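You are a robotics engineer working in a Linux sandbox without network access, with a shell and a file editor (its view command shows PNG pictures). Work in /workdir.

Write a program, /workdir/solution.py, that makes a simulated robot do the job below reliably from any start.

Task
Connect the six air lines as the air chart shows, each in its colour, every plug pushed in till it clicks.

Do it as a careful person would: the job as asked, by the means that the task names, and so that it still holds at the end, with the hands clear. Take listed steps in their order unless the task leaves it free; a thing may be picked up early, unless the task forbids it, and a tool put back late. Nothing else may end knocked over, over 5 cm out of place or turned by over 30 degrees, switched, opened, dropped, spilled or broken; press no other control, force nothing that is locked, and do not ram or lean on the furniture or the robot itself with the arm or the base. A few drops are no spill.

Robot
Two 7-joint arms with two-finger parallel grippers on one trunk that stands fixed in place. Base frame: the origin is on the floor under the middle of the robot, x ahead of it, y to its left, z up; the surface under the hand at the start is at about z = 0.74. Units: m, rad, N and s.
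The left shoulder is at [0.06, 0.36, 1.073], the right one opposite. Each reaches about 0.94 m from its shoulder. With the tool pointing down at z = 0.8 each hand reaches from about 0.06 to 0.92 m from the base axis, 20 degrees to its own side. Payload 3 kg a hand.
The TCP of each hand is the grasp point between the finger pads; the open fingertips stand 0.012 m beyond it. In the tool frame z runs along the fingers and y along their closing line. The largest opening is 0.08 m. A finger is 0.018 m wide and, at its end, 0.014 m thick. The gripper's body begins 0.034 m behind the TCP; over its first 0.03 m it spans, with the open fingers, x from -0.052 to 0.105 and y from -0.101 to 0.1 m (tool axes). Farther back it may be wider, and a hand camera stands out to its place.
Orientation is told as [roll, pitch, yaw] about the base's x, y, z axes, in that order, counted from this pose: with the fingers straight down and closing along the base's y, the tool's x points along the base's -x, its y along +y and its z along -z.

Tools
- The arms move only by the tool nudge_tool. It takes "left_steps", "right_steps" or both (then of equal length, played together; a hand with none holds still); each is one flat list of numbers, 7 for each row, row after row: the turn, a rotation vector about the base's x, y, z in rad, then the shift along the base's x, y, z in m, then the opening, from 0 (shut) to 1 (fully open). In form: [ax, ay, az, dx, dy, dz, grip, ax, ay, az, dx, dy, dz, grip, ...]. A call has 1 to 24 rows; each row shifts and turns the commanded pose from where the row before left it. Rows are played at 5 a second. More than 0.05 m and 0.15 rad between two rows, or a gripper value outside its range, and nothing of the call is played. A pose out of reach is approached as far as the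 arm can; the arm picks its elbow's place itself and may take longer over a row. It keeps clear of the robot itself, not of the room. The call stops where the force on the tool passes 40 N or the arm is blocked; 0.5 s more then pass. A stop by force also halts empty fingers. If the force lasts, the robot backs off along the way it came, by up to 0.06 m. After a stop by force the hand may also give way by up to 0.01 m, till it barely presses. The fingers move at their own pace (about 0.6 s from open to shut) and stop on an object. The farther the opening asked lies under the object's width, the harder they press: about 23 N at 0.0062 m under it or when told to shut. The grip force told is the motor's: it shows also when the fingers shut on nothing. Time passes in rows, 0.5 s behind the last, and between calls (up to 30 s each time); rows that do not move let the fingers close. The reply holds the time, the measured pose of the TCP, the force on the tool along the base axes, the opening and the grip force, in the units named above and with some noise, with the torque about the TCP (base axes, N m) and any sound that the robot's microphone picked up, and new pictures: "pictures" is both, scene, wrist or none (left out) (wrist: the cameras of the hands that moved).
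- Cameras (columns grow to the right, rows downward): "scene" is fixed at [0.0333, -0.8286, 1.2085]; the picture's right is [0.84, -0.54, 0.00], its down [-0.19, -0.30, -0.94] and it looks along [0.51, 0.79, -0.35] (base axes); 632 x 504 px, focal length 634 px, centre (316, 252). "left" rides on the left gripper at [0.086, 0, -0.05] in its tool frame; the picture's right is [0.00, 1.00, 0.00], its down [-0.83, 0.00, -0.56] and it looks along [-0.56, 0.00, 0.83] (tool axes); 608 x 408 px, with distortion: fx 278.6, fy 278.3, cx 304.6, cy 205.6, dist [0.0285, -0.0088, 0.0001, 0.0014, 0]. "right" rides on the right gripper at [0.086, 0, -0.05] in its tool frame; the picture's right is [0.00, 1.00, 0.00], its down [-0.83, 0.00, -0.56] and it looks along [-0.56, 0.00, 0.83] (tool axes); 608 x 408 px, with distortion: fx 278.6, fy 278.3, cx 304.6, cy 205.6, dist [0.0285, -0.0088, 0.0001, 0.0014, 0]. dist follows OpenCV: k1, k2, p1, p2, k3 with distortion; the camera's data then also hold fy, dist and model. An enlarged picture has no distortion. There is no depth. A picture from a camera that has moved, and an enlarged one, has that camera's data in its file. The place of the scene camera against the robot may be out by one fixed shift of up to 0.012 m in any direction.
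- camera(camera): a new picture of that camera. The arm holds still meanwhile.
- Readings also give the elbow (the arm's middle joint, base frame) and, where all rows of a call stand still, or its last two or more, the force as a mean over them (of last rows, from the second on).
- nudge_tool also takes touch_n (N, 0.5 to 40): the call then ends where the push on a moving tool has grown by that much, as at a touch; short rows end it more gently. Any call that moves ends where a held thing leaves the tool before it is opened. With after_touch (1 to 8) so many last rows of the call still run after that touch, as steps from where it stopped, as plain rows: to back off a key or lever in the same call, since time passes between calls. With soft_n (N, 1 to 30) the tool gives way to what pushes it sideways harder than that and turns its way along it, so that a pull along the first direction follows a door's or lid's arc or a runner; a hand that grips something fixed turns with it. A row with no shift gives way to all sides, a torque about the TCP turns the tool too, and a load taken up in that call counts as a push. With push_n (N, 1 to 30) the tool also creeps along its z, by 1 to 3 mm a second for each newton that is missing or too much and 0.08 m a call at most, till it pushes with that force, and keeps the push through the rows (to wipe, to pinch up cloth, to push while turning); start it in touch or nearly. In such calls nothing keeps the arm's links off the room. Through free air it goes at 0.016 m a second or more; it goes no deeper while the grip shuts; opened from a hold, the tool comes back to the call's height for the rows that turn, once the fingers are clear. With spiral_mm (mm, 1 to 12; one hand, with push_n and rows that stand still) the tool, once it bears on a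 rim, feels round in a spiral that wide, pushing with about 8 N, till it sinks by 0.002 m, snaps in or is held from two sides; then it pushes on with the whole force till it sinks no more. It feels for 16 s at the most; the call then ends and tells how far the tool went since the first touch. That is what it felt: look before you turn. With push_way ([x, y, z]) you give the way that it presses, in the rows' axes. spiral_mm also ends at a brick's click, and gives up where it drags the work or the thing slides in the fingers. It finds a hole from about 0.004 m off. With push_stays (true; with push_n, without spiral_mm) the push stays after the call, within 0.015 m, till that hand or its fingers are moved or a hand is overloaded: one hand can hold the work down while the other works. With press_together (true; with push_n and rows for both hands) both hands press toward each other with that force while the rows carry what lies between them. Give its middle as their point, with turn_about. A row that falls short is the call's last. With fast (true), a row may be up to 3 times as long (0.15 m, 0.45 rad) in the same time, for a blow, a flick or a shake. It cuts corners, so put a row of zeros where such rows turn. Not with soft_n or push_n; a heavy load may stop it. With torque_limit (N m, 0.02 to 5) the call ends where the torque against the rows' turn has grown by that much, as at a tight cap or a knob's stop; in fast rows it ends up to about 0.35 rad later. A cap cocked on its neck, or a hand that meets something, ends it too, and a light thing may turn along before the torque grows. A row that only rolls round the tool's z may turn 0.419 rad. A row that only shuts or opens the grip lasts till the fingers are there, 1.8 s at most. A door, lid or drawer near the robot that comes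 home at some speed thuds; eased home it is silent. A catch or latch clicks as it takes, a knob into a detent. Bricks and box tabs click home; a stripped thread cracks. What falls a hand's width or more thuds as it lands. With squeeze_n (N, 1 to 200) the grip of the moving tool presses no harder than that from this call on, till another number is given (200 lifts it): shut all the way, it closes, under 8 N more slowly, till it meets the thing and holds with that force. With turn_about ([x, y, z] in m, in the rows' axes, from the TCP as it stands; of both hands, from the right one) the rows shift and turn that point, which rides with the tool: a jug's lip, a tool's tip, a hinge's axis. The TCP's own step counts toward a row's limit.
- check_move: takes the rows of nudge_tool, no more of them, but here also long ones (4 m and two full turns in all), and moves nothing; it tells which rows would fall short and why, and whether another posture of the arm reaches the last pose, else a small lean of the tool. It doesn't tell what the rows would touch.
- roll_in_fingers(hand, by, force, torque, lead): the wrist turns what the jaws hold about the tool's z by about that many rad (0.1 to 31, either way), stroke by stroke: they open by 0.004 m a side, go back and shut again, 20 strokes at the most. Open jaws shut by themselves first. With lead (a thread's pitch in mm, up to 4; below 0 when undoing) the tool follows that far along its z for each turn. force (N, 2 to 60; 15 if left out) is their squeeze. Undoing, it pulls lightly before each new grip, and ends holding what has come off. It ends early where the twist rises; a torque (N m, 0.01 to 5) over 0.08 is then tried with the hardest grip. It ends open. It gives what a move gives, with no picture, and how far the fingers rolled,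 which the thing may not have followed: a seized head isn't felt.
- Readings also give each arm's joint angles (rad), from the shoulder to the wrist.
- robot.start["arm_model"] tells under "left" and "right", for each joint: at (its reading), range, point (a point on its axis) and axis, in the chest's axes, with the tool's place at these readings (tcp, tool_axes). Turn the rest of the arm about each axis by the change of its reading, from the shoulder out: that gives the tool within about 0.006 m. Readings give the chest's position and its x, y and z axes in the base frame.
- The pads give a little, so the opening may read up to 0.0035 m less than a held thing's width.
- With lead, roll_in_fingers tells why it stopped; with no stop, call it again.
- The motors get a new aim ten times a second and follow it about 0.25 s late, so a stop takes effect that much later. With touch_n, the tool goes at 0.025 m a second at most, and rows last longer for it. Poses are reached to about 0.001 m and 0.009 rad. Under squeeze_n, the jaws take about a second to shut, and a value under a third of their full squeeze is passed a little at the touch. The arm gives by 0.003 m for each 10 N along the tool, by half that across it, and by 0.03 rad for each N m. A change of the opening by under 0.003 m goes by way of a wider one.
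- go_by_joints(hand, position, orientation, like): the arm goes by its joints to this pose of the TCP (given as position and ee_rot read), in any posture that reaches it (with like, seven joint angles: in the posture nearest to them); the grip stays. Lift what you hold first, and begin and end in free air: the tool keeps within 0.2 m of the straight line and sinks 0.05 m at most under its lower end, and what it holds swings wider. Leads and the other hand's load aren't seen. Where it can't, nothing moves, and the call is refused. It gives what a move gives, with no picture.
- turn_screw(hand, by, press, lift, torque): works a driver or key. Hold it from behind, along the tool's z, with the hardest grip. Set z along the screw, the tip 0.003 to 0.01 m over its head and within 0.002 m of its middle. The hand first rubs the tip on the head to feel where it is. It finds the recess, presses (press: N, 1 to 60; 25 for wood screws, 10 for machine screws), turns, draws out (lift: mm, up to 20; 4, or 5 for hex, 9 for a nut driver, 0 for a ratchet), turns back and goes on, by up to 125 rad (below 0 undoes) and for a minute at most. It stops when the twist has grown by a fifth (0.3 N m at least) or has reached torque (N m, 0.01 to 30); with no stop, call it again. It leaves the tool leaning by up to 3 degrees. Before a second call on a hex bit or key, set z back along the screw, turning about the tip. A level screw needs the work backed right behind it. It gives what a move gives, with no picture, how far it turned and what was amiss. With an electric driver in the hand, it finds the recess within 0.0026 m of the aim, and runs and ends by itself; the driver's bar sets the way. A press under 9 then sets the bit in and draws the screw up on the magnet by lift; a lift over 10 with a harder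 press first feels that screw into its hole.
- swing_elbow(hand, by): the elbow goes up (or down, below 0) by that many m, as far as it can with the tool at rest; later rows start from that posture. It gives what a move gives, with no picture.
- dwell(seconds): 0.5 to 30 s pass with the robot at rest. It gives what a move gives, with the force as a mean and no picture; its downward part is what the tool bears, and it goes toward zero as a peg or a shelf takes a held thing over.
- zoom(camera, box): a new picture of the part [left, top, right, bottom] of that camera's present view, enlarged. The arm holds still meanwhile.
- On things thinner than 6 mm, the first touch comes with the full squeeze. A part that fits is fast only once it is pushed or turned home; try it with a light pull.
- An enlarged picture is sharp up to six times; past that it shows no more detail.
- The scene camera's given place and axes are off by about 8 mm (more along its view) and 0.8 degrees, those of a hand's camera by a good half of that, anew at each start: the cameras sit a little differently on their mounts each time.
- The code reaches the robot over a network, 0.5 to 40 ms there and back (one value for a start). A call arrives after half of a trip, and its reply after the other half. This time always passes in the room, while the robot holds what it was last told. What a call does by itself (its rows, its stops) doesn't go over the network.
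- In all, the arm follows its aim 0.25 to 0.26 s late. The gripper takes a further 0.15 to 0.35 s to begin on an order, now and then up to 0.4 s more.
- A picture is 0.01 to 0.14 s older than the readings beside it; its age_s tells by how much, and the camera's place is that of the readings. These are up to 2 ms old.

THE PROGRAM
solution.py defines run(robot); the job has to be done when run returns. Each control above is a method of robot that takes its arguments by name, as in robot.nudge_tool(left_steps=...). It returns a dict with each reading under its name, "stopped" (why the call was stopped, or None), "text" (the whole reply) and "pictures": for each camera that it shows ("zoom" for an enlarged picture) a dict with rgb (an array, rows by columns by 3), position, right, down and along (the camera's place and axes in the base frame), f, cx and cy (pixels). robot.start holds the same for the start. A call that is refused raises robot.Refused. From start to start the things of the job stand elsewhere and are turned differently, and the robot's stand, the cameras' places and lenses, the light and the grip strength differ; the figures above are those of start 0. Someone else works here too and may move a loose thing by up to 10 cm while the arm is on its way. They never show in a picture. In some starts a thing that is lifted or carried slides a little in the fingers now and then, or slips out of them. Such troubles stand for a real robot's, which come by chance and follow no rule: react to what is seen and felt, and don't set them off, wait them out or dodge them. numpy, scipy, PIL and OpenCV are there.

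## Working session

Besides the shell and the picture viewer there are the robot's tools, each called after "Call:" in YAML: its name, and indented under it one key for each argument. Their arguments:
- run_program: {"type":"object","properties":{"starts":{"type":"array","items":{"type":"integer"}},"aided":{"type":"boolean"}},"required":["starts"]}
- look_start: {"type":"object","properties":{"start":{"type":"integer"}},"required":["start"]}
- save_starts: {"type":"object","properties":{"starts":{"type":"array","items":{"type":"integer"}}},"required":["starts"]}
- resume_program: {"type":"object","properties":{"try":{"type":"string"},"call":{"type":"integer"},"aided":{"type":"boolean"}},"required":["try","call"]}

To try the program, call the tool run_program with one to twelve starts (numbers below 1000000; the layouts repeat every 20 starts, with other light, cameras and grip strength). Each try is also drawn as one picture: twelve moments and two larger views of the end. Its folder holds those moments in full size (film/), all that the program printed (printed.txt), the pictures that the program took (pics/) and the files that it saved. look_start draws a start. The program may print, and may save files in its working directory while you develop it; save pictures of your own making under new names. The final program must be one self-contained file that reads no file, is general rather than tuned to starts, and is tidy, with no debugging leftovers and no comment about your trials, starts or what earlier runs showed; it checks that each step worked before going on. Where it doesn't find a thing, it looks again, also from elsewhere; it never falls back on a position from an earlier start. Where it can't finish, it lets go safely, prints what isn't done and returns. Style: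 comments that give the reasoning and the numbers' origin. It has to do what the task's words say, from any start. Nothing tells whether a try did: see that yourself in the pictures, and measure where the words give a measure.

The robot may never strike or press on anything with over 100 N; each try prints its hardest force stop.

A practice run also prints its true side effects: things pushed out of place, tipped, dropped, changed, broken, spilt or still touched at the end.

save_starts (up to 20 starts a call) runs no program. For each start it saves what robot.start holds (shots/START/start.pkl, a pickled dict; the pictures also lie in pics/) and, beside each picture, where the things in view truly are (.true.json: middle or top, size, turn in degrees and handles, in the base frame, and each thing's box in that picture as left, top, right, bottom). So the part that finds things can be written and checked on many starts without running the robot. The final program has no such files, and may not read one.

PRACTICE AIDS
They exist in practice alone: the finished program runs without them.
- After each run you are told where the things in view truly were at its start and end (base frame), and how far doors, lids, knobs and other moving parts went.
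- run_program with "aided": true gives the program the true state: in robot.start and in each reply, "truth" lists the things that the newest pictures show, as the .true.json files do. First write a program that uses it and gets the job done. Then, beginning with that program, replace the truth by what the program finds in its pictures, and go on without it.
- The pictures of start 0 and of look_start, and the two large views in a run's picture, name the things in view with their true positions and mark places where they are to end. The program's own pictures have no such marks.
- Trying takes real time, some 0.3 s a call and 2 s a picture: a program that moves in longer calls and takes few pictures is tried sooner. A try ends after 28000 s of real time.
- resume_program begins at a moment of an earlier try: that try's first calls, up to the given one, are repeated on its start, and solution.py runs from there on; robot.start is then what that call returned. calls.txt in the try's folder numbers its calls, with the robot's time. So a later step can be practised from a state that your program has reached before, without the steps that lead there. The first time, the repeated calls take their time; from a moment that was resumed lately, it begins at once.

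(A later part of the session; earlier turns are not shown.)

```bash
cd /workdir; cat src/4_job.py; cat src/9_dev.py
```

```text
# ---------------------------------------------------------------- the job

TRAVEL = .15        # the empty fingers clear the gauge and the blower's pipe, 0.13 high
CARRY = .26         # a line hangs 0.22 below the plug that it is held by
LANE = -.07         # lines are carried here, so that one that slips lands on the bench
LOW = SLEEVE_R + GRIP_DEPTH
ROOMY, BLOCKED = 10, 150        # mm2 of other things under the fingers


def ports_of(row):
    """The two ports of a chart row, the left one first."""
    return sorted((row[0], row[2]), key=lambda port: -PORT_Y[port])


def work_zone(row):
    """The stretch of the bench (from y, to y) that a line takes up while it is being connected."""
    y = PORT_Y[ports_of(row)[0]]
    return y - .195, y + .035


def in_zone(points, zone):
    return ((points[..., 1] > zone[0]) & (points[..., 1] < zone[1]) & (points[..., 0] < .01)).any(-1)


class Job:
    def __init__(self, robot):
        self.arms = Arms(robot)
        self.left, self.right = self.hands = self.arms.hands
        self.filled = {}            # port: colour of the plug latched in it
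        self.failures = []          # where a grasp has failed since a line was last moved
        self.refuge = None          # where the thing in the hand is laid down if a step fails

    def hand_for(self, row):
        return self.left if PORT_Y[row[0]] > 0 else self.right

    def other(self, hand):
        return self.right if hand is self.left else self.left

    def done(self, row):
        return row[0] in self.filled and row[2] in self.filled

    # ---- survey

    def survey(self):
        """Find the port row, then calibrate each hand's camera on its own ports."""
        for x, y, z in ((.52, 0, .36), (.45, -.05, .38), (.58, .05, .34)):
            for hand in self.hands:
                hand.calibration = np.r_[0, 0, BENCH_TOP, np.zeros(7)]
            views = self.arms.views_from({h: [h.rise(.3), (x, y - .04 + .3 * h.outward, z, 0, .35, 0)]
                                          for h in self.hands})
            row = find_row(views)
            if row is None:
                continue
            for hand, view in zip(self.hands, views):
                hand.calibration[[0, 1, 3]] = row
                bench = grid(np.arange(-.2, -.02, .01), np.arange(-.55, .55, .01), [0.])
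                hand.bench_tint = np.nanmedian(chroma(view.colours(bench)).reshape(-1, 2), 0)
            # Turning the hand about all three axes is what shows the camera's shift on its seat.
            shots = []
            for distance, *angles in ((.25, 0, -.1, 0), (.17, 0, -.55, 0), (.2, .35, -.3, .5), (.2, -.35, -.35, .45),
                                      (.2, -.35, -.3, -.5), (.2, .35, -.35, -.45)):
                shots.append(self.arms.views_from(
                    {h: [aimed_at(np.array([0, .22 * h.outward, PORT_Z]), distance, angles)] for h in self.hands}))
            if all(calibrate(hand, own) for hand, own in zip(self.hands, zip(*shots))):
                return
        raise Stuck("the ports were not found")

    def look(self, again=0):
        """The whole bench, with the cameras 0.4 above it; a repeated look is taken from elsewhere."""
        x, y, z = ((-.09, .28, .32), (-.10, .23, .35), (-.12, .33, .32))[again % 3]
        views = self.arms.views_from({h: [h.rise(TRAVEL), (x, y * h.outward, z, 0, .38, 0)] for h in self.hands})
        scene = Scene(views, self.filled)
        self.filled = scene.filled
        return scene

    # ---- taking hold

    def crowding(self, scene, hand, grip):
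        """How hard a grip is to take: the area (mm2) of other things where the fingers go."""
        yaw = hand.yaw_for(grip)
        if yaw is None:
            return np.inf
        inner = grip.radius + SPARE
        # A connected hose stands off the bench; between the fingers it would be caught behind the pads.
        raised = [scene.shown_at(np.r_[p, HOSE_R], PORT_Z - .005) for line in scene.lines
                  if not line.loose and line.colour != grip.colour for p in line.course[::3]
                  if np.linalg.norm(p - grip.point[:2]) < .06]
        if raised and (np.abs(turned(raised - grip.point[:2], -yaw)) < [.013, inner + .009]).all(1).any():
            return np.inf
        cells = 0
        for colour, shown in scene.maps.items():
            # On the map the thing itself is shifted by its height and blurred by a few mm.
            centre, gap = (scene.shown_at(grip.point), .0045) if colour == grip.colour else (grip.point[:2], .001)
            across = np.arange(grip.radius + gap, inner + .0151, scene.CELL)
            fingers = grid(np.arange(-.0095, .0096, scene.CELL), np.r_[across, -across])
            cells += np.sum(shown[scene.cell(centre + turned(fingers, yaw))] > .5)
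        failed = sum(np.linalg.norm(grip.point - p) < .012 for p in self.failures)
        return cells * (1000 * scene.CELL) ** 2 + BLOCKED * failed

    def best_grip(self, scene, hands, grips):
        """The hand and grip with the most room; if there is little to choose, the first hand and a sleeve."""
        choices = [(hand, grip) for hand in hands for grip in grips]
        costs = [self.crowding(scene, hand, grip) + (0 if grip.plug else ROOMY + 100 * grip.back)
                 + 3 * ROOMY * hands.index(hand) for hand, grip in choices]
        if min(costs, default=np.inf) == np.inf:
            raise Mishap("a line shows no place where it can be gripped")
        return choices[np.argmin(costs)]

    def take(self, hand, guess):
        """Look closely at a grip and close the fingers on it. Returns the grip as it lay."""
        self.failures.append(guess.point)
        yaw, over = hand.yaw_for(guess), guess.point
        hand.opening = 2 * (guess.radius + SPARE)
        make_way = {self.other(hand): [upright((-.2, -.47 * hand.outward, .33))]}
        if guess.plug:
            # Two views 60 mm apart give the plug's height, in case it rests on something.
            aside = min((over + sign * .06 * heading(yaw + np.pi / 2) for sign in (1, -1)),
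                        key=lambda p: p[0] - 10 * hand.reaches(p))
            self.arms.move({hand: [upright(aside, yaw, TRAVEL + .03)], **make_way})
            plug = locate_plug([hand.view_from(upright(aside, yaw, .11)),
                                hand.view_from(upright(over, yaw, .11), upright(over, yaw, .085))], guess.plug)
            grip = plug and sleeve_of(plug)
        else:
            self.arms.move({hand: [upright(over, yaw, TRAVEL + .03)], **make_way})
            grip = locate_hose(hand.view_from(upright(over, yaw, .085)), guess)
        if grip is None or np.linalg.norm(grip.point[:2] - over[:2]) > .02 or hand.yaw_for(grip) is None:
            raise Mishap(f"the {guess.colour} line is not where it was seen")
        grasp = upright(grip.point, hand.yaw_for(grip), max(grip.point[2] + GRIP_DEPTH, LOW))
        hand.go(upright(grasp, grasp[5], .06), upright(grasp, grasp[5], grasp[2] + .016), step=.025)
        if hand.go(grasp, step=.002, touch_n=4)["stopped"] and hand.pose[2] > grasp[2] + .0025:
            raise Mishap(f"a finger came down on something beside the {grip.colour} line")
        hand.grip(0)
        # The pads give, so the opening reads about 1 mm under the true width.
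        if abs(hand.reading("width") - (2 * grip.radius - .001)) > .002:
            hand.grip(2 * (grip.radius + SPARE))
            raise Mishap(f"the fingers did not close on the {grip.colour} line alone")
        self.refuge, self.failures = hand.pose, []
        return grip

    def lift_line(self, hand, wary=False):
        """Lift a whole line clear. The hand moves ahead as it rises, so the far plug doesn't drag."""
        pose = hand.pose
        ahead = heading(pose[5]) * (1 if hand.reaches(pose[:3] + .06 * heading(pose[5])) else 0)
        way = [upright(pose[:3] + s * ahead, pose[5], z) for s, z in ((0, .07), (.015, .13), (.06, .22), (.06, CARRY))]
        if not wary:
            hand.go(*way, step=.02)
        elif hand.go(*way, step=.01, touch_n=10)["stopped"]:
            raise Mishap("a line is caught on something")

    def carry(self, hand, to):
        pose = hand.pose
        same_end = min(pose[1] * hand.outward, to[1] * hand.outward) > BLOCKS_END + .05
        way = [] if same_end else [upright((min(pose[0], LANE), pose[1], CARRY), pose[5]),
                                   upright((min(to[0], LANE), to[1], CARRY), to[5])]
        hand.go(*way, to, step=.025, settle=2)

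    def set_down(self, hand, pose):
        hand.go(upright(pose, pose[5], .03), step=.02)
        hand.go(upright(pose, pose[5], LOW + .001), step=.002, touch_n=4)
        hand.grip(hand.reading("width") + 2 * SPARE)
        hand.go(hand.rise(.06), step=.02)

    # ---- moving a line out of the way

    def free_spot(self, scene, line, grip, hand, user, zones):
        """Where to lay a line: the pose of the hand that holds it by that grip.

        The spot is outside the first of the zones. If it can be, it is also clear of other lines,
        within reach of the hand that will connect the line, and outside the later zones.
        """
        own = np.zeros(scene.xy.shape[:2], bool)
        own[scene.cell(line.course)] = True
        own = ndimage.distance_transform_edt(~own) * scene.CELL < .014
        others = np.any([(m > .5) & ~(own & (c in (line.colour, "yellow"))) for c, m in scene.maps.items()], 0)
        room = ndimage.distance_transform_edt(~ndimage.binary_opening(others, np.ones((2, 2)))) * scene.CELL
        # At rest a line is a U, 0.09 between its plugs and 0.165 from their tips to the bend.
        side = line.side(grip.point, grip.yaw)
        outline = np.array([(u, side * v) for u in np.linspace(-.115, .034, 9) for v in np.linspace(0, .09, 5)]
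                           + [(-.132, side * .045)])
        places = grid(np.arange(-.22, .17, .01), np.arange(-.57, .571, .01)).reshape(-1, 2)
        best = (np.inf, None)
        for yaw in (0, np.pi / 2, -np.pi / 2):
            points = places[:, None] + turned(outline, yaw)
            held = places - turned([grip.back, 0], yaw)
            first = places + turned([0, max(side, 0) * .09], yaw)
            inside = np.minimum(points[..., 0] - BENCH_FRONT, BENCH_SIDE - np.abs(points[..., 1]))
            gap = room[scene.cell(points)].min(1)
            ok = ((inside.min(1) > -.02) & (inside[:, outline[:, 0] > -.05].min(1) > .035)
                  & ~((points[..., 0] > -.01) & (np.abs(points[..., 1]) < BLOCKS_END + .03)).any(1)
                  & (points[..., 0].max(1) < .17) & ~in_zone(points, (zones[0][0] - .025, zones[0][1] + .025))
                  & hand.can_stand(held, yaw) & hand.reaches(held + .07 * heading(yaw)[:2]))
            handy = np.all([user.can_stand(first + slack, yaw) for slack in ([0, 0], [.012, .012], [.012, -.012])], 0)
            cost = (sum(in_zone(points, (a - .02, b + .02)) for a, b in zones[1:]) + .3 * (yaw != 0)
                    + 30 * np.clip(.04 - gap, 0, None) + 10 * (gap < .015) + 5 * ~handy
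                    + 15 * np.clip(.01 - inside.min(1), 0, None)
                    + .5 * np.linalg.norm(held - grip.point[:2], axis=1) + np.where(ok, 0, np.inf))
            if cost.min() < best[0]:
                best = (cost.min(), upright((*held[cost.argmin()], 0), yaw))
        return best[1]

    def move_aside(self, scene, line, user, zones):
        hand, grip = self.best_grip(scene, [user, self.other(user)], line.grips)
        spot = self.free_spot(scene, line, grip, hand, user, zones)
        if spot is None:
            raise Mishap(f"there is no room to lay a {line.colour} line aside")
        self.take(hand, grip)
        self.lift_line(hand, wary=bool(line.under))
        self.lay_line(hand, spot)

    def lay_line(self, hand, spot):
        """The lift in reverse, which leaves the line in its natural U."""
        yaw, ahead = spot[5], heading(spot[5])
        self.carry(hand, upright(spot[:3] + .06 * ahead, yaw, CARRY))
        self.refuge = spot
        hand.go(*(upright(spot[:3] + s * ahead, yaw, z) for s, z in ((.06, .22), (.02, .13), (0, .07))), step=.02)
        self.set_down(hand, spot)

    def draw_back(self, scene, hand, line, anchor, goal):
        """Swing the free end of a line that is in one port away from the blocks, by its hose."""
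        side = np.sign(PORT_Y[goal] - PORT_Y[anchor])
        port = np.array([BOOT_END - NIPPLE_END, PORT_Y[anchor]])
        target = np.array([-.11, PORT_Y[anchor] + .145 * side, .9 * side])      # the widest U that stays put
        spots = {}
        for grip in line.grips:
            for flip in (0, np.pi) * (not grip.plug):
                turn = target[2] - grip.end[2]
                reach = target[:2] + turned(grip.point[:2] - grip.end[:2], turn) - port
                slack = .9 * (HOSE_LENGTH - grip.back)
                spot = upright((*port + reach * min(1, slack / np.linalg.norm(reach)), 0), grip.yaw + flip + turn)
                if hand.can_stand(spot, spot[5]) and abs(hand.wrapped(spot[5]) - hand.wrapped(grip.yaw + flip)) < 2.5:
                    spots[Grip(grip.colour, grip.point, grip.yaw + flip, grip.end, back=grip.back)] = spot
        _, grip = self.best_grip(scene, [hand], list(spots))
        self.take(hand, grip)
        pose, spot = hand.pose, spots[grip]
        if hand.go(upright(pose, pose[5], .055), upright(spot, spot[5], .055), step=.01, touch_n=8)["stopped"]:
            raise Mishap(f"the {line.colour} line is caught on something")
        self.set_down(hand, spot)

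    # ---- plugging in

    def insert(self, hand, port, colour, height):
        """Push the held plug in till it clicks, and let go."""
        y, inward = PORT_Y[port], heading(hand.calibration[3]).tolist()
        hand.go(upright((-NOSE - .012, y, height)), step=.02)
        # The joints stick by up to 1 mm when they reverse, so the aim is trimmed while creeping forward.
        for gap in (.007, .004, .002):
            if hand.go(upright((-NOSE - gap, y, height)), step=.002, touch_n=6)["stopped"]:
                break
        self.arms.heard = ""
        # The seal and the latch take 12 N. The push is aimed past the seat, so that it ends by force.
        for force in (17, 21, 24):
            hand.go(np.r_[-NOSE + .027, hand.pose[1:]], step=.0013, touch_n=force)
            if "snap" not in self.arms.heard and hand.pose[0] < -NOSE + .005:       # on the rim
                self.arms.play({hand: hand.still(4)}, push_n=9, spiral_mm=4, push_way=inward)
            if "snap" in self.arms.heard:
                break
            self.arms.play({hand: hand.still(4)}, soft_n=2)                         # sheds side load
        else:
            # A latch holds over 40 N, the seal alone far less: what stays in under 20 N is latched.
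            hand.go(np.r_[-NOSE - .015, hand.pose[1:]], step=.0013, touch_n=20)
            if hand.pose[0] < -NOSE + .008 or not hand.holding:
                raise Mishap(f"the plug did not latch in port {port}")
        self.filled[port] = colour
        seated = hand.pose
        hand.grip(AJAR)
        hand.go(upright(seated[:3] - [.004, 0, 0], z=seated[2] + .02), upright(seated[:3] - [.02, 0, 0], z=.11), step=.02)

    def connect_first(self, hand, grip, port):
        """Bring a line to the left one of its ports.

        The line is laid out sideways, well back from the ports, and then slid forward: its free plug
        lags behind and ends up about 0.1 out from the blocks, where the hand has room to take it.
        """
        grip = self.take(hand, grip)
        height = hand.pose[2] + PORT_Z - grip.point[2]
        y = PORT_Y[port]
        self.lift_line(hand)
        self.carry(hand, upright((-.11, y - .06, CARRY)))
        self.refuge = upright((-.09, y, 0))
        for tries_left in (2, 1, 0):
            view = hand.view_from(upright((-.11, y - .06, .21)), upright((-.12, y, .11)), upright((-.12, y, .055)),
                                  step=.015)
            # Laid out, the free plug is 0.12 to the side; if it has closed in to 0.09, it won't lag enough.
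            closed_in = [p for p in find_plugs(view, grip.colour, (-.15, y - .11), (-.06, y - .05)) if p.misfit < .15]
            if not closed_in or not tries_left:
                break
            hand.go(upright((-.11, y - .06, CARRY)), step=.02, settle=2)
        hand.go(upright((-.06, y, .05)), step=.015)
        self.insert(hand, port, grip.colour, height)

    def connect_second(self, hand, grip, port):
        grip = self.take(hand, grip)
        pose = hand.pose
        height = pose[2] + PORT_Z - grip.point[2]
        x = -NOSE - .012
        hand.go(upright(pose, pose[5], .05), upright((min(pose[0], x - .02), pose[1], .08)),
                upright((x - .01, PORT_Y[port], .08)), step=.02)
        self.insert(hand, port, grip.colour, height)

    # ---- choosing what to do

    def step(self, index, scene, mishaps):
        """Do the next thing that the chart's row of that number needs."""
        row = CHART[index]
        hand, colour, ports = self.hand_for(row), row[1], ports_of(row)
        loose = [line for line in scene.lines if line.loose]
        # Of two lines of one colour, the left one is for the left ports.
        row_of = {}
        for c in TINTS:
            rows = [i for i, r in enumerate(CHART) if r[1] == c and not self.filled.keys() & ports_of(r)]
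            lines = sorted((line for line in loose if line.colour == c), key=lambda line: -len(line.plugs))[:len(rows)]
            row_of.update(zip(sorted(lines, key=lambda line: -line.course[:, 1].mean()), rows))

        def clear_away(line):
            """Move that line aside, or first the one that lies on it."""
            passed = [line]
            while above := [o for o in passed[-1].under if o.loose and o not in passed]:
                passed.append(above[0])
            own = row_of.get(passed[-1], index)
            self.move_aside(scene, passed[-1], self.hand_for(CHART[own]),
                            [work_zone(r) for r in CHART[index:max(own, index + 1)]])

        if self.filled.keys() & ports:
            anchor, goal = ports if ports[0] in self.filled else ports[::-1]
            line = next(line for line in scene.lines if any(p.port == anchor for p in line.plugs))
            grip = next((g for g in line.grips if g.plug), None)
            near = [o for o in loose if o in line.under
                    or grip and np.linalg.norm(o.course - grip.point[:2], axis=1).min() < .03]
            if near:
                return clear_away(near[0])
            if grip is None and mishaps % 3 < 2:
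                raise Mishap(f"the free plug of the {colour} line was not found")
            if grip is None or self.crowding(scene, hand, grip) >= BLOCKED:
                return self.draw_back(scene, hand, line, anchor, goal)
            return self.connect_second(hand, grip, goal)
        line = next((line for line, i in row_of.items() if i == index), None)
        if line is None:
            raise Mishap(f"no loose {colour} line was found")
        in_the_way = [o for o in loose if o is not line and in_zone(o.course, work_zone(row))]
        if in_the_way:
            return clear_away(in_the_way[0])
        grip = line.grips[0]
        if (line.under or line.side(grip.point, grip.yaw) > 0 or self.crowding(scene, hand, grip) > ROOMY
                or abs(hand.yaw_for(grip) - grip.yaw) > .06):
            return clear_away(line)
        return self.connect_first(hand, grip, ports[0])

    def recover(self):
        """After a mishap: lay down what a hand still holds, and feel that it comes up free."""
        for hand in self.hands:
            if hand.holding and hand.pose[2] > CARRY - .03:
                self.lay_line(hand, self.refuge)
            elif hand.holding:
                hand.go(hand.rise(.06), upright(self.refuge, self.refuge[5], .06), step=.02)
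                self.set_down(hand, self.refuge)
            elif hand.opening == 0:
                hand.grip(AJAR)

    def connect_all(self):
        steps, mishaps = [0] * len(CHART), [0] * len(CHART)
        index, troubled = 0, False
        while True:
            try:
                if troubled:
                    self.recover()
                scene, troubled = self.look(mishaps[index]), False
                to_do = [i for i, row in enumerate(CHART) if not self.done(row) and steps[i] < 20]
                if not to_do:
                    return
                index = to_do[0]
                steps[index] += 1
                self.step(index, scene, mishaps[index])
            except Mishap as mishap:
                print(f"{mishap}; looking again")
                mishaps[index] += 1
                troubled = True
                if sum(mishaps) > MAX_MISHAPS:
                    raise Stuck("too many mishaps")


MAX_MISHAPS = 12


def run(robot):
    job = Job(robot)
    try:
        job.survey()
        job.connect_all()
    except (Stuck, Mishap) as trouble:
        print(f"Stopped: {trouble}")
    for row in CHART:
        if not job.done(row):
            print(f"Not done: the {row[1]} line from {row[0]} to {row[2]}.")
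    if all(map(job.done, CHART)):
        print("All six lines are connected.")


# ======== development wrapper ========
import pickle, traceback, time as _time
_log = open('log.txt', 'w')
_run = run
_T = {}
_dump = []
DEV = dict(inhand=False, offset=0., drops=0.)
def L(*a):
    print(*[np.round(x, 4) if isinstance(x, (np.ndarray, float)) else x for x in a], file=_log, flush=True)
np.set_printoptions(suppress=True, linewidth=200)
def _truth(h, near, radius):
    """true plugs near a pose, relative to it (mm) in its heading"""
    out = []
    for t in _T.get('truth', []):
        if 'plug' in t['name']:
            c = np.array(t['centre']) - h.calibration[:3]; c[:2] = turned(c[:2], -h.calibration[3]); c -= near[:3]
            if np.linalg.norm(c) < radius:
                c[:2] = turned(c[:2], -near[5])
                out.append((t['name'][0], (c * 1000).round(1).tolist(), round((t['yaw'] + 90 - np.degrees(near[5]) + 180) % 360 - 180), t['tilt'] - 90))
    return out
def _pack(v):
    d = dict(v.data); d['rgb'] = cv2.imencode('.jpg', np.asarray(d['rgb'], np.uint8)[:, :, ::-1], [cv2.IMWRITE_JPEG_QUALITY, 97, cv2.IMWRITE_JPEG_SAMPLING_FACTOR, cv2.IMWRITE_JPEG_SAMPLING_FACTOR_444])[1]
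    return dict(data=d, cal=v.hand.calibration.copy(), tint=v.hand.bench_tint, side=v.hand.side)
class _Robot:
    def __init__(s, r): s.r = r; s.start = r.start; s.Refused = r.Refused; s.n = 0; s.job = None
    def __getattr__(s, name):
        def call(**kw):
            s.n += 1
            r = getattr(s.r, name)(**kw)
            if 'truth' in r and r.get('pictures'): _T['truth'] = r['truth']
            extra = [l.split('the commanded pose')[0].replace('the force on the tool changed by as much as was asked', 'touch').replace('it sank and bears again, or is held from two sides', 'sank').replace('tool went since the first touch', 'went') for l in r['text'].split('\n') if not l.startswith(('left', 'right', 'chest', 'time', 'picture', 'stops so'))]
            if name == 'nudge_tool' and (extra or 'push_n' in kw or 'soft_n' in kw):
                side = 'left' if 'left_steps' in kw else 'right'
                h = getattr(s.job, side); s.job.arms.readings = r
                L('   call', s.n, extra, {k: v for k, v in kw.items() if k.endswith('_n')}, 'F', r[side + '_contact_force'], 'w', r[side + '_width'], (h.pose * 1000).round(1))
            return r
        return call
def _wrap(cls, name, pre=None, post=None):
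    f = getattr(cls, name) if cls else globals()[name]
    def g(*a, **k):
        if pre: pre(*a, **k)
        r = f(*a, **k)
        if post: post(r, *a, **k)
        return r
    if cls: setattr(cls, name, g)
    else: globals()[name] = g
def _P(p): return None if p is None else (p.colour[0], (p.centre * 1000).round(1).tolist(), round(float(np.degrees(p.yaw))), round(float(np.degrees(p.rise))), round(float(p.misfit), 3))
def run(robot):
    rb = _Robot(robot)
    rng = np.random.default_rng(int(abs(sum(robot.start['left_position']) + sum(robot.start['right_contact_force'])) * 1e4))
    _wrap(Job, '__init__', post=lambda r, j, *a: setattr(rb, 'job', j))
    _wrap(None, 'find_row', post=lambda r, v: (L('row', r and np.array(r)), _dump.append(('row', [_pack(x) for x in v]))))
    _wrap(None, 'calibrate', post=lambda r, h, v: (L('cal', h.side, r, h.calibration), _dump.append(('cal', [_pack(x) for x in v]))))
    def looked(s, j, *a):
        _dump.append(('scene', [_pack(v) for v in s.views], dict(j.filled), rb.n))
        L('LOOK call', rb.n, 't', j.arms.readings['time_s'], 'dump', len(_dump) - 1, 'in', len(j.filled), ' | '.join(l.colour[0] + ('' if l.loose else '*') + ''.join('(%d,%d,%d)' % (p.centre[0] * 1000, p.centre[1] * 1000, np.degrees(p.yaw)) for p in l.plugs if not p.port) + ''.join('<' + o.colour[0] for o in l.under) for l in s.lines if not all(p.port for p in l.plugs) or len(l.plugs) < 2))
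    _wrap(Job, 'look', post=looked)
    def located(r, v, g):
        t = _truth(v[0].hand, upright((r or g).centre, (r or g).yaw), .03)
        _dump.append(('plug', [_pack(x) for x in v], g.colour, g.pose, t))
        L('  located', _P(r), 'dump', len(_dump) - 1, t)
    _wrap(None, 'locate_plug', post=located)
    def inhand(tag, j, h):
        t = ''
        if DEV['inhand']:
            r = rb.camera(camera=h.side); t = _truth(h, h.pose, .04)
            _dump.append(('inhand', [_pack(View(r['pictures'][h.side], h))], h.pose, t, tag))
        L('  ' + tag, 'call', rb.n, h.side, (h.pose * 1000).round(1), 'w', h.reading('width'), t, 'dump', len(_dump) - 1)
    _wrap(Job, 'take', post=lambda r, j, h, *a, **k: inhand('took', j, h))
    _wrap(Job, 'insert', pre=lambda j, h, *a, **k: inhand('insert', j, h))
    _insert = Job.insert
    def insert(j, h, port, colour, height, *a):
        o = DEV['offset'] * rng.uniform(0, 1) * heading(rng.uniform(0, 7))[:2]
        if DEV['offset']: L('  offset', o * 1000)
        y = PORT_Y[port]; PORT_Y[port] = y + o[0]
        try: return _insert(j, h, port, colour, height + o[1], *a)
        finally: PORT_Y[port] = y
    Job.insert = insert
    _wrap(None, 'locate_hose', post=lambda r, v, g: (_dump.append(('hose', [_pack(v)], g.colour, g.point, g.yaw)), L('  hose', g.colour, g.point, g.yaw, g.back, r and r.point, 'dump', len(_dump) - 1)))
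    _wrap(Job, 'draw_back', pre=lambda *a: L('  draw_back'))
    _wrap(Job, 'lay_line', pre=lambda j, h, s: L('  lay', s[[0, 1, 5]]))
    def found(r, v, c, lo, hi):
        if lo[0] == -.15:
            _dump.append(('land', [_pack(v)], c, v.hand.pose))
            L('  landing', [_P(p) for p in r], 'dump', len(_dump) - 1, _truth(v.hand, v.hand.pose, .16))
    _wrap(None, 'find_plugs', post=found)
    _wrap(Mishap, '__init__', pre=lambda s, m: L('MISHAP call', rb.n, m[:120]))
    t0 = _time.time()
    try:
        _run(rb)
    except Exception:
        L(traceback.format_exc()); print('EXC', traceback.format_exc()[-300:])
    L('real', round(_time.time() - t0), 'cpu', round(_time.process_time()))
    pickle.dump(_dump, open('dump.pkl', 'wb'))
```

Call:
run_program:
  starts: [0,3,4,5,6,7,8,9]
  aided: true

```text
start 0: the program ran to its end; ended at 664 s after 313 calls; force stops 0; side effects: none; picture: runs/016_start0/film.png
truly, at the start (base frame, m): blue air line middle [0.315, 0.012, 0.744]; blue air plug middle [0.413, 0.034, 0.747], turned -104.0 degrees; blue air plug middle [0.391, -0.053, 0.747], turned -104.0 degrees; red air line middle [0.518, 0.391, 0.744]; red air plug middle [0.617, 0.407, 0.747], turned -108.0 degrees; red air plug middle [0.589, 0.321, 0.747], turned -107.0 degrees; green air line middle [0.415, 0.139, 0.744]; green air plug middle [0.499, 0.194, 0.747], turned -84.0 degrees; green air plug middle [0.508, 0.104, 0.747], turned -84.0 degrees; red air line middle [0.342, -0.308, 0.746]; red air plug middle [0.435, -0.272, 0.747], turned -94.0 degrees; red air plug middle [0.427, -0.353, 0.747], turned -90.0 degrees; green air line middle [0.409, -0.326, 0.744]; green air plug middle [0.509, -0.327, 0.747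], turned -118.0 degrees; green air plug middle [0.466, -0.407, 0.747], turned -117.0 degrees; yellow air line middle [0.345, -0.184, 0.744]
truly, at the end (base frame, m): blue air line middle [0.453, 0.21, 0.769]; blue air plug middle [0.542, 0.25, 0.776], turned -90.0 degrees; blue air plug middle [0.542, 0.169, 0.776], turned -90.0 degrees; red air line middle [0.454, 0.083, 0.768]; red air plug middle [0.542, 0.135, 0.776], turned -90.0 degrees; red air plug middle [0.542, 0.029, 0.776], turned -90.0 degrees; green air line middle [0.454, 0.043, 0.77]; green air plug middle [0.542, 0.101, 0.776], turned -90.0 degrees; green air plug middle [0.542, -0.015, 0.776], turned -90.0 degrees; red air line middle [0.458, -0.261, 0.767]; red air plug middle [0.542, -0.185, 0.776], turned -89.0 degrees; red air plug middle [0.542, -0.335, 0.776], turned -91.0 degrees; green air line middle [0.452, -0.265, 0.77]; green air plug middle [0.542, -0.229, 0.776], turned -90.0 degrees; green air plug middle [0.542, -0.301, 0.776], turned -90.0 degrees; yellow air line middle [0.453, -0.409, 0.769]
All six lines are connected.

start 3: the program ran to its end; ended at 584 s after 272 calls; force stops 0; side effects: none; picture: runs/016_start3/film.png
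truly, at the start (base frame, m): blue air line middle [0.376, -0.017, 0.746]; blue air plug middle [0.44, 0.059, 0.747], turned -67.0 degrees; blue air plug middle [0.475, -0.021, 0.747], turned -66.0 degrees; red air line middle [0.439, 0.401, 0.744]; red air plug middle [0.53, 0.441, 0.747], turned -93.0 degrees; red air plug middle [0.526, 0.351, 0.747], turned -93.0 degrees; green air line middle [0.455, 0.246, 0.744]; green air plug middle [0.554, 0.263, 0.747], turned -107.0 degrees; green air plug middle [0.527, 0.177, 0.747], turned -107.0 degrees; red air line middle [0.423, -0.216, 0.744]; red air plug middle [0.522, -0.231, 0.747], turned -126.0 degrees; red air plug middle [0.47, -0.305, 0.747], turned -126.0 degrees; green air line middle [0.465, -0.396, 0.744]; green air plug middle [0.559, -0.359, 0.747], turned -96.0 degrees; green air plug middle [0.55, -0.449, 0.747], turned -96.0 degrees; yellow air line middle [0.475, -0.034, 0.744]
truly, at the end (base frame, m): blue air line middle [0.503, 0.259, 0.77]; blue air plug middle [0.592, 0.3, 0.776], turned -90.0 degrees; blue air plug middle [0.592, 0.219, 0.776], turned -90.0 degrees; red air line middle [0.504, 0.133, 0.769]; red air plug middle [0.592, 0.185, 0.776], turned -90.0 degrees; red air plug middle [0.592, 0.079, 0.776], turned -91.0 degrees; green air line middle [0.504, 0.093, 0.771]; green air plug middle [0.592, 0.151, 0.776], turned -90.0 degrees; green air plug middle [0.592, 0.035, 0.776], turned -90.0 degrees; red air line middle [0.508, -0.21, 0.768]; red air plug middle [0.592, -0.135, 0.776], turned -89.0 degrees; red air plug middle [0.592, -0.285, 0.776], turned -91.0 degrees; green air line middle [0.502, -0.215, 0.771]; green air plug middle [0.592, -0.179, 0.776], turned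 -90.0 degrees; green air plug middle [0.592, -0.251, 0.776], turned -90.0 degrees; yellow air line middle [0.502, -0.359, 0.771]
All six lines are connected.

start 4: the program ran to its end; ended at 676 s after 317 calls; force stops 0; side effects: none; picture: runs/016_start4/film.png
truly, at the start (base frame, m): blue air line middle [0.392, 0.096, 0.743]; blue air plug middle [0.479, 0.147, 0.747], turned -86.0 degrees; blue air plug middle [0.484, 0.057, 0.747], turned -86.0 degrees; red air line middle [0.538, 0.354, 0.744]; red air plug middle [0.636, 0.373, 0.747], turned -106.0 degrees; red air plug middle [0.612, 0.287, 0.747], turned -106.0 degrees; green air line middle [0.522, 0.129, 0.75]; green air plug middle [0.618, 0.154, 0.747], turned -102.0 degrees; green air plug middle [0.599, 0.066, 0.747], turned -102.0 degrees; red air line middle [0.505, -0.162, 0.751]; red air plug middle [0.576, -0.222, 0.748], turned -158.0 degrees; red air plug middle [0.516, -0.259, 0.747], turned -148.0 degrees; green air line middle [0.417, -0.371, 0.744]; green air plug middle [0.513, -0.341, 0.747], turned -100.0 degrees; green air plug middle [0.498, -0.43, 0.747], turned -100.0 degrees; yellow air line middle [0.492, -0.13, 0.744]
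truly, at the end (base frame, m): blue air line middle [0.553, 0.26, 0.77]; blue air plug middle [0.642, 0.3, 0.776], turned -90.0 degrees; blue air plug middle [0.642, 0.219, 0.776], turned -90.0 degrees; red air line middle [0.554, 0.132, 0.769]; red air plug middle [0.642, 0.185, 0.776], turned -90.0 degrees; red air plug middle [0.642, 0.079, 0.776], turned -90.0 degrees; green air line middle [0.555, 0.093, 0.775]; green air plug middle [0.642, 0.151, 0.776], turned -90.0 degrees; green air plug middle [0.642, 0.035, 0.776], turned -90.0 degrees; red air line middle [0.558, -0.21, 0.768]; red air plug middle [0.642, -0.135, 0.776], turned -89.0 degrees; red air plug middle [0.642, -0.285, 0.776], turned -91.0 degrees; green air line middle [0.552, -0.215, 0.772]; green air plug middle [0.642, -0.179, 0.776], turned -90.0 degrees; green air plug middle [0.642, -0.251, 0.776], turned -90.0 degrees; yellow air line middle [0.552, -0.359, 0.77]
the green line is not where it was seen; looking again
All six lines are connected.

start 5: the program ran to its end; ended at 565 s after 269 calls; force stops 0; side effects: none; picture: runs/016_start5/film.png
truly, at the start (base frame, m): blue air line middle [0.318, 0.029, 0.744]; blue air plug middle [0.401, 0.084, 0.747], turned -83.0 degrees; blue air plug middle [0.412, -0.006, 0.747], turned -83.0 degrees; red air line middle [0.406, 0.384, 0.744]; red air plug middle [0.506, 0.378, 0.747], turned -120.0 degrees; red air plug middle [0.461, 0.3, 0.747], turned -120.0 degrees; green air line middle [0.396, 0.186, 0.744]; green air plug middle [0.479, 0.242, 0.747], turned -83.0 degrees; green air plug middle [0.49, 0.152, 0.747], turned -83.0 degrees; red air line middle [0.365, -0.222, 0.744]; red air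 plug middle [0.452, -0.174, 0.747], turned -88.0 degrees; red air plug middle [0.455, -0.264, 0.747], turned -88.0 degrees; green air line middle [0.413, -0.494, 0.744]; green air plug middle [0.492, -0.432, 0.747], turned -79.0 degrees; green air plug middle [0.509, -0.521, 0.747], turned -79.0 degrees; yellow air line middle [0.434, -0.114, 0.744]
truly, at the end (base frame, m): blue air line middle [0.453, 0.21, 0.769]; blue air plug middle [0.542, 0.25, 0.776], turned -90.0 degrees; blue air plug middle [0.542, 0.169, 0.776], turned -90.0 degrees; red air line middle [0.454, 0.082, 0.767]; red air plug middle [0.542, 0.135, 0.776], turned -90.0 degrees; red air plug middle [0.542, 0.029, 0.775], turned -90.0 degrees; green air line middle [0.454, 0.043, 0.77]; green air plug middle [0.542, 0.101, 0.776], turned -90.0 degrees; green air plug middle [0.542, -0.015, 0.776], turned -90.0 degrees; red air line middle [0.458, -0.26, 0.767]; red air plug middle [0.542, -0.185, 0.776], turned -90.0 degrees; red air plug middle [0.542, -0.335, 0.775], turned -91.0 degrees; green air line middle [0.452, -0.265, 0.772]; green air plug middle [0.542, -0.229, 0.776], turned -90.0 degrees; green air plug middle [0.542, -0.301, 0.776], turned -90.0 degrees; yellow air line middle [0.453, -0.409, 0.77]
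All six lines are connected.

start 6: the program ran to its end; ended at 26 s after 7 calls; force stops 0; side effects: none; picture: runs/016_start6/film.png
truly, at the start (base frame, m): blue air line middle [0.279, 0.044, 0.746]; blue air plug middle [0.371, 0.062, 0.747], turned -105.0 degrees; blue air plug middle [0.365, 0.011, 0.747], turned -84.0 degrees; red air line middle [0.381, 0.288, 0.744]; red air plug middle [0.48, 0.302, 0.747], turned -109.0 degrees; red air plug middle [0.452, 0.217, 0.747], turned -109.0 degrees; green air line middle [0.329, 0.095, 0.744]; green air plug middle [0.421, 0.134, 0.747], turned -94.0 degrees; green air plug middle [0.415, 0.044, 0.747], turned -94.0 degrees; red air line middle [0.319, -0.342, 0.744]; red air plug middle [0.373, -0.258, 0.747], turned -59.0 degrees; red air plug middle [0.419, -0.335, 0.747], turned -59.0 degrees; green air line middle [0.301, -0.49, 0.744]; green air plug middle [0.357, -0.407, 0.747], turned -61.0 degrees; green air plug middle [0.4, -0.486, 0.747], turned -61.0 degrees; yellow air line middle [0.406, -0.069, 0.744]
truly, at the end (base frame, m): blue air line middle [0.279, 0.044, 0.746]; blue air plug middle [0.371, 0.062, 0.747], turned -105.0 degrees; blue air plug middle [0.365, 0.011, 0.747], turned -84.0 degrees; red air line middle [0.381, 0.288, 0.744]; red air plug middle [0.48, 0.302, 0.747], turned -109.0 degrees; red air plug middle [0.452, 0.217, 0.747], turned -109.0 degrees; green air line middle [0.329, 0.095, 0.744]; green air plug middle [0.421, 0.134, 0.747], turned -94.0 degrees; green air plug middle [0.415, 0.044, 0.747], turned -94.0 degrees; red air line middle [0.319, -0.342, 0.744]; red air plug middle [0.373, -0.258, 0.747], turned -59.0 degrees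; red air plug middle [0.419, -0.335, 0.747], turned -59.0 degrees; green air line middle [0.301, -0.49, 0.744]; green air plug middle [0.357, -0.407, 0.747], turned -61.0 degrees; green air plug middle [0.4, -0.486, 0.747], turned -61.0 degrees; yellow air line middle [0.406, -0.069, 0.744]
Stopped: the left hand fell short
Not done: the blue line from P to REGULATOR OUT.
Not done: the red line from 1 to VICE A CLAMP.
Not done: the green line from 2 to VICE A OPEN.
Not done: the red line from 4 to VICE B CLAMP.
Not done: the green line from 3 to VICE B OPEN.
Not done: the yellow line from 5 to BLOWER IN.

start 7: the program ran to its end; ended at 791 s after 354 calls; force stops 0; side effects: none; picture: runs/016_start7/film.png
truly, at the start (base frame, m): blue air line middle [0.432, 0.138, 0.744]; blue air plug middle [0.526, 0.17, 0.747], turned -98.0 degrees; blue air plug middle [0.514, 0.081, 0.747], turned -98.0 degrees; red air line middle [0.593, 0.538, 0.744]; red air plug middle [0.692, 0.553, 0.747], turned -108.0 degrees; red air plug middle [0.664, 0.467, 0.747], turned -108.0 degrees; green air line middle [0.51, 0.258, 0.744]; green air plug middle [0.596, 0.309, 0.747], turned -86.0 degrees; green air plug middle [0.602, 0.219, 0.747], turned -86.0 degrees; red air line middle [0.464, -0.094, 0.744]; red air plug middle [0.535, -0.025, 0.747], turned -73.0 degrees; red air plug middle [0.562, -0.111, 0.747], turned -72.0 degrees; green air line middle [0.392, -0.229, 0.741]; green air plug middle [0.491, -0.236, 0.747], turned -121.0 degrees; green air plug middle [0.445, -0.313, 0.747], turned -121.0 degrees; yellow air line middle [0.53, 0.108, 0.748]
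truly, at the end (base frame, m): blue air line middle [0.553, 0.359, 0.769]; blue air plug middle [0.642, 0.4, 0.776], turned -90.0 degrees; blue air plug middle [0.642, 0.319, 0.776], turned -90.0 degrees; red air line middle [0.554, 0.232, 0.768]; red air plug middle [0.642, 0.285, 0.776], turned -90.0 degrees; red air plug middle [0.642, 0.179, 0.776], turned -90.0 degrees; green air line middle [0.554, 0.193, 0.771]; green air plug middle [0.642, 0.251, 0.776], turned -90.0 degrees; green air plug middle [0.642, 0.135, 0.776], turned -90.0 degrees; red air line middle [0.558, -0.11, 0.767]; red air plug middle [0.642, -0.035, 0.776], turned -89.0 degrees; red air plug middle [0.642, -0.185, 0.776], turned -91.0 degrees; green air line middle [0.552, -0.115, 0.77]; green air plug middle [0.642, -0.079, 0.776], turned -90.0 degrees; green air plug middle [0.642, -0.151, 0.775], turned -89.0 degrees; yellow air line middle [0.553, -0.26, 0.774]
All six lines are connected.

start 8: the program ran to its end; ended at 712 s after 317 calls; force stops 0; side effects: none; picture: runs/016_start8/film.png
truly, at the start (base frame, m): blue air line middle [0.434, 0.019, 0.744]; blue air plug middle [0.488, 0.103, 0.747], turned -59.0 degrees; blue air plug middle [0.534, 0.026, 0.747], turned -59.0 degrees; red air line middle [0.511, 0.453, 0.744]; red air plug middle [0.611, 0.451, 0.747], turned -118.0 degrees; red air plug middle [0.569, 0.371, 0.747], turned -118.0 degrees; green air line middle [0.442, 0.254, 0.744]; green air plug middle [0.5, 0.336, 0.747], turned -62.0 degrees; green air plug middle [0.542, 0.256, 0.747], turned -62.0 degrees; red air line middle [0.45, -0.242, 0.744]; red air plug middle [0.508, -0.161, 0.747], turned -62.0 degrees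; red air plug middle [0.55, -0.241, 0.747], turned -62.0 degrees; green air line middle [0.49, -0.334, 0.744]; green air plug middle [0.59, -0.328, 0.747], turned -114.0 degrees; green air plug middle [0.554, -0.41, 0.747], turned -114.0 degrees; yellow air line middle [0.521, 0.057, 0.749]
truly, at the end (base frame, m): blue air line middle [0.553, 0.31, 0.769]; blue air plug middle [0.642, 0.35, 0.776], turned -90.0 degrees; blue air plug middle [0.642, 0.269, 0.776], turned -90.0 degrees; red air line middle [0.554, 0.182, 0.769]; red air plug middle [0.642, 0.235, 0.776], turned -90.0 degrees; red air plug middle [0.642, 0.129, 0.776], turned -90.0 degrees; green air line middle [0.554, 0.143, 0.771]; green air plug middle [0.642, 0.201, 0.776], turned -90.0 degrees; green air plug middle [0.642, 0.085, 0.776], turned -90.0 degrees; red air line middle [0.558, -0.16, 0.768]; red air plug middle [0.642, -0.086, 0.776], turned -89.0 degrees; red air plug middle [0.642, -0.235, 0.776], turned -91.0 degrees; green air line middle [0.552, -0.165, 0.771]; green air plug middle [0.642, -0.129, 0.776], turned -90.0 degrees; green air plug middle [0.642, -0.201, 0.776], turned -90.0 degrees; yellow air line middle [0.553, -0.315, 0.775]
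All six lines are connected.

start 9: the program ran to its end; ended at 678 s after 315 calls; force stops 0; side effects: none; picture: runs/016_start9/film.png
truly, at the start (base frame, m): blue air line middle [0.489, -0.066, 0.744]; blue air plug middle [0.565, -0.002, 0.747], turned -77.0 degrees; blue air plug middle [0.586, -0.09, 0.747], turned -77.0 degrees; red air line middle [0.634, 0.403, 0.744]; red air plug middle [0.733, 0.414, 0.747], turned -110.0 degrees; red air plug middle [0.703, 0.329, 0.747], turned -110.0 degrees; green air line middle [0.461, 0.198, 0.744]; green air plug middle [0.553, 0.236, 0.747], turned -94.0 degrees; green air plug middle [0.546, 0.146, 0.747], turned -94.0 degrees; red air line middle [0.463, -0.333, 0.744]; red air plug middle [0.527, -0.257, 0.747], turned -67.0 degrees; red air plug middle [0.563, -0.339, 0.747], turned -66.0 degrees; green air line middle [0.495, -0.435, 0.744]; green air plug middle [0.586, -0.393, 0.747], turned -92.0 degrees; green air plug middle [0.582, -0.483, 0.747], turned -92.0 degrees; yellow air line middle [0.556, -0.168, 0.744]
truly, at the end (base frame, m): blue air line middle [0.603, 0.21, 0.77]; blue air plug middle [0.692, 0.25, 0.776], turned -90.0 degrees; blue air plug middle [0.692, 0.169, 0.776], turned -90.0 degrees; red air line middle [0.604, 0.082, 0.768]; red air plug middle [0.692, 0.135, 0.776], turned -90.0 degrees; red air plug middle [0.692, 0.029, 0.776], turned -91.0 degrees; green air line middle [0.604, 0.043, 0.77]; green air plug middle [0.692, 0.101, 0.776], turned -89.0 degrees; green air plug middle [0.692, -0.015, 0.776], turned -90.0 degrees; red air line middle [0.607, -0.261, 0.768]; red air plug middle [0.692, -0.186, 0.776], turned -88.0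 degrees; red air plug middle [0.692, -0.335, 0.776], turned -91.0 degrees; green air line middle [0.602, -0.265, 0.772]; green air plug middle [0.692, -0.229, 0.776], turned -90.0 degrees; green air plug middle [0.692, -0.301, 0.776], turned -90.0 degrees; yellow air line middle [0.602, -0.409, 0.77]
All six lines are connected.
```

```bash
cd /workdir; cat runs/016_start6/log.txt; cat runs/016_start6/calls.txt | cut -c1-400; for s in 0 3 4 5 7 8 9; do echo == $s; grep -E "MISHAP|draw_back|spiral|soft_n|pop|thud|real" runs/016_start$s/log.txt | cut -c1-220; done
```

```text
row [ 0.52 -0.11  0.  ]
MISHAP call 7 the left hand fell short
real 63 cpu 9
1 2.2 s nudge_tool
2 12.4 s nudge_tool
3 17.9 s nudge_tool
4 20.2 s nudge_tool
5 22.2 s nudge_tool
6 24.6 s nudge_tool
7 26.4 s nudge_tool
== 0
   call 255 [] {'soft_n': 2} F [0.1, 0.7, 0.0] w 0.0121 [ -25.1 -129.1   41.8   -2.     5.    14.2]
real 1152 cpu 116
== 3
   call 113 [] {'soft_n': 2} F [2.6, -0.5, -0.4] w 0.012 [-23.  129.8  45.5   7.   24.  -14.8]
real 1094 cpu 102
== 4
MISHAP call 26 the green line is not where it was seen
   call 139 [] {'soft_n': 2} F [2.8, -0.2, 0.9] w 0.0119 [-22.3 201.5  41.4   0.   -5.   -6.3]
real 1217 cpu 122
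== 5
   call 189 [] {'soft_n': 2} F [-1.8, 0.1, 0.4] w 0.012 [ -26.9 -234.6   41.    -5.    10.    -0.2]
real 992 cpu 96
== 7
   call 288 [] {'soft_n': 2} F [-0.6, 1.1, 0.2] w 0.0122 [ -25.  -129.4   43.    -4.    12.     4.4]
   call 331 [] {'soft_n': 2} F [0.0, -3.2, 2.0] w 0.0119 [ -25.2 -269.2   41.    -4.     2.    -3.6]
   call 333 [] {'soft_n': 2} F [1.3, -4.1, 2.3] w 0.0119 [ -23.  -269.2   41.     0.     0.    -0.6]
real 1383 cpu 146
== 8
   call 142 [] {'soft_n': 2} F [0.0, -0.2, -0.1] w 0.0115 [-24.8 129.7  42.7  12.   14.    5.1]
  draw_back
real 1223 cpu 136
== 9
   call 99 [] {'soft_n': 2} F [-0.8, 0.0, 0.1] w 0.0122 [-25.9 235.2  41.2  -7.    9.   -0.7]
  draw_back
real 1173 cpu 112
```

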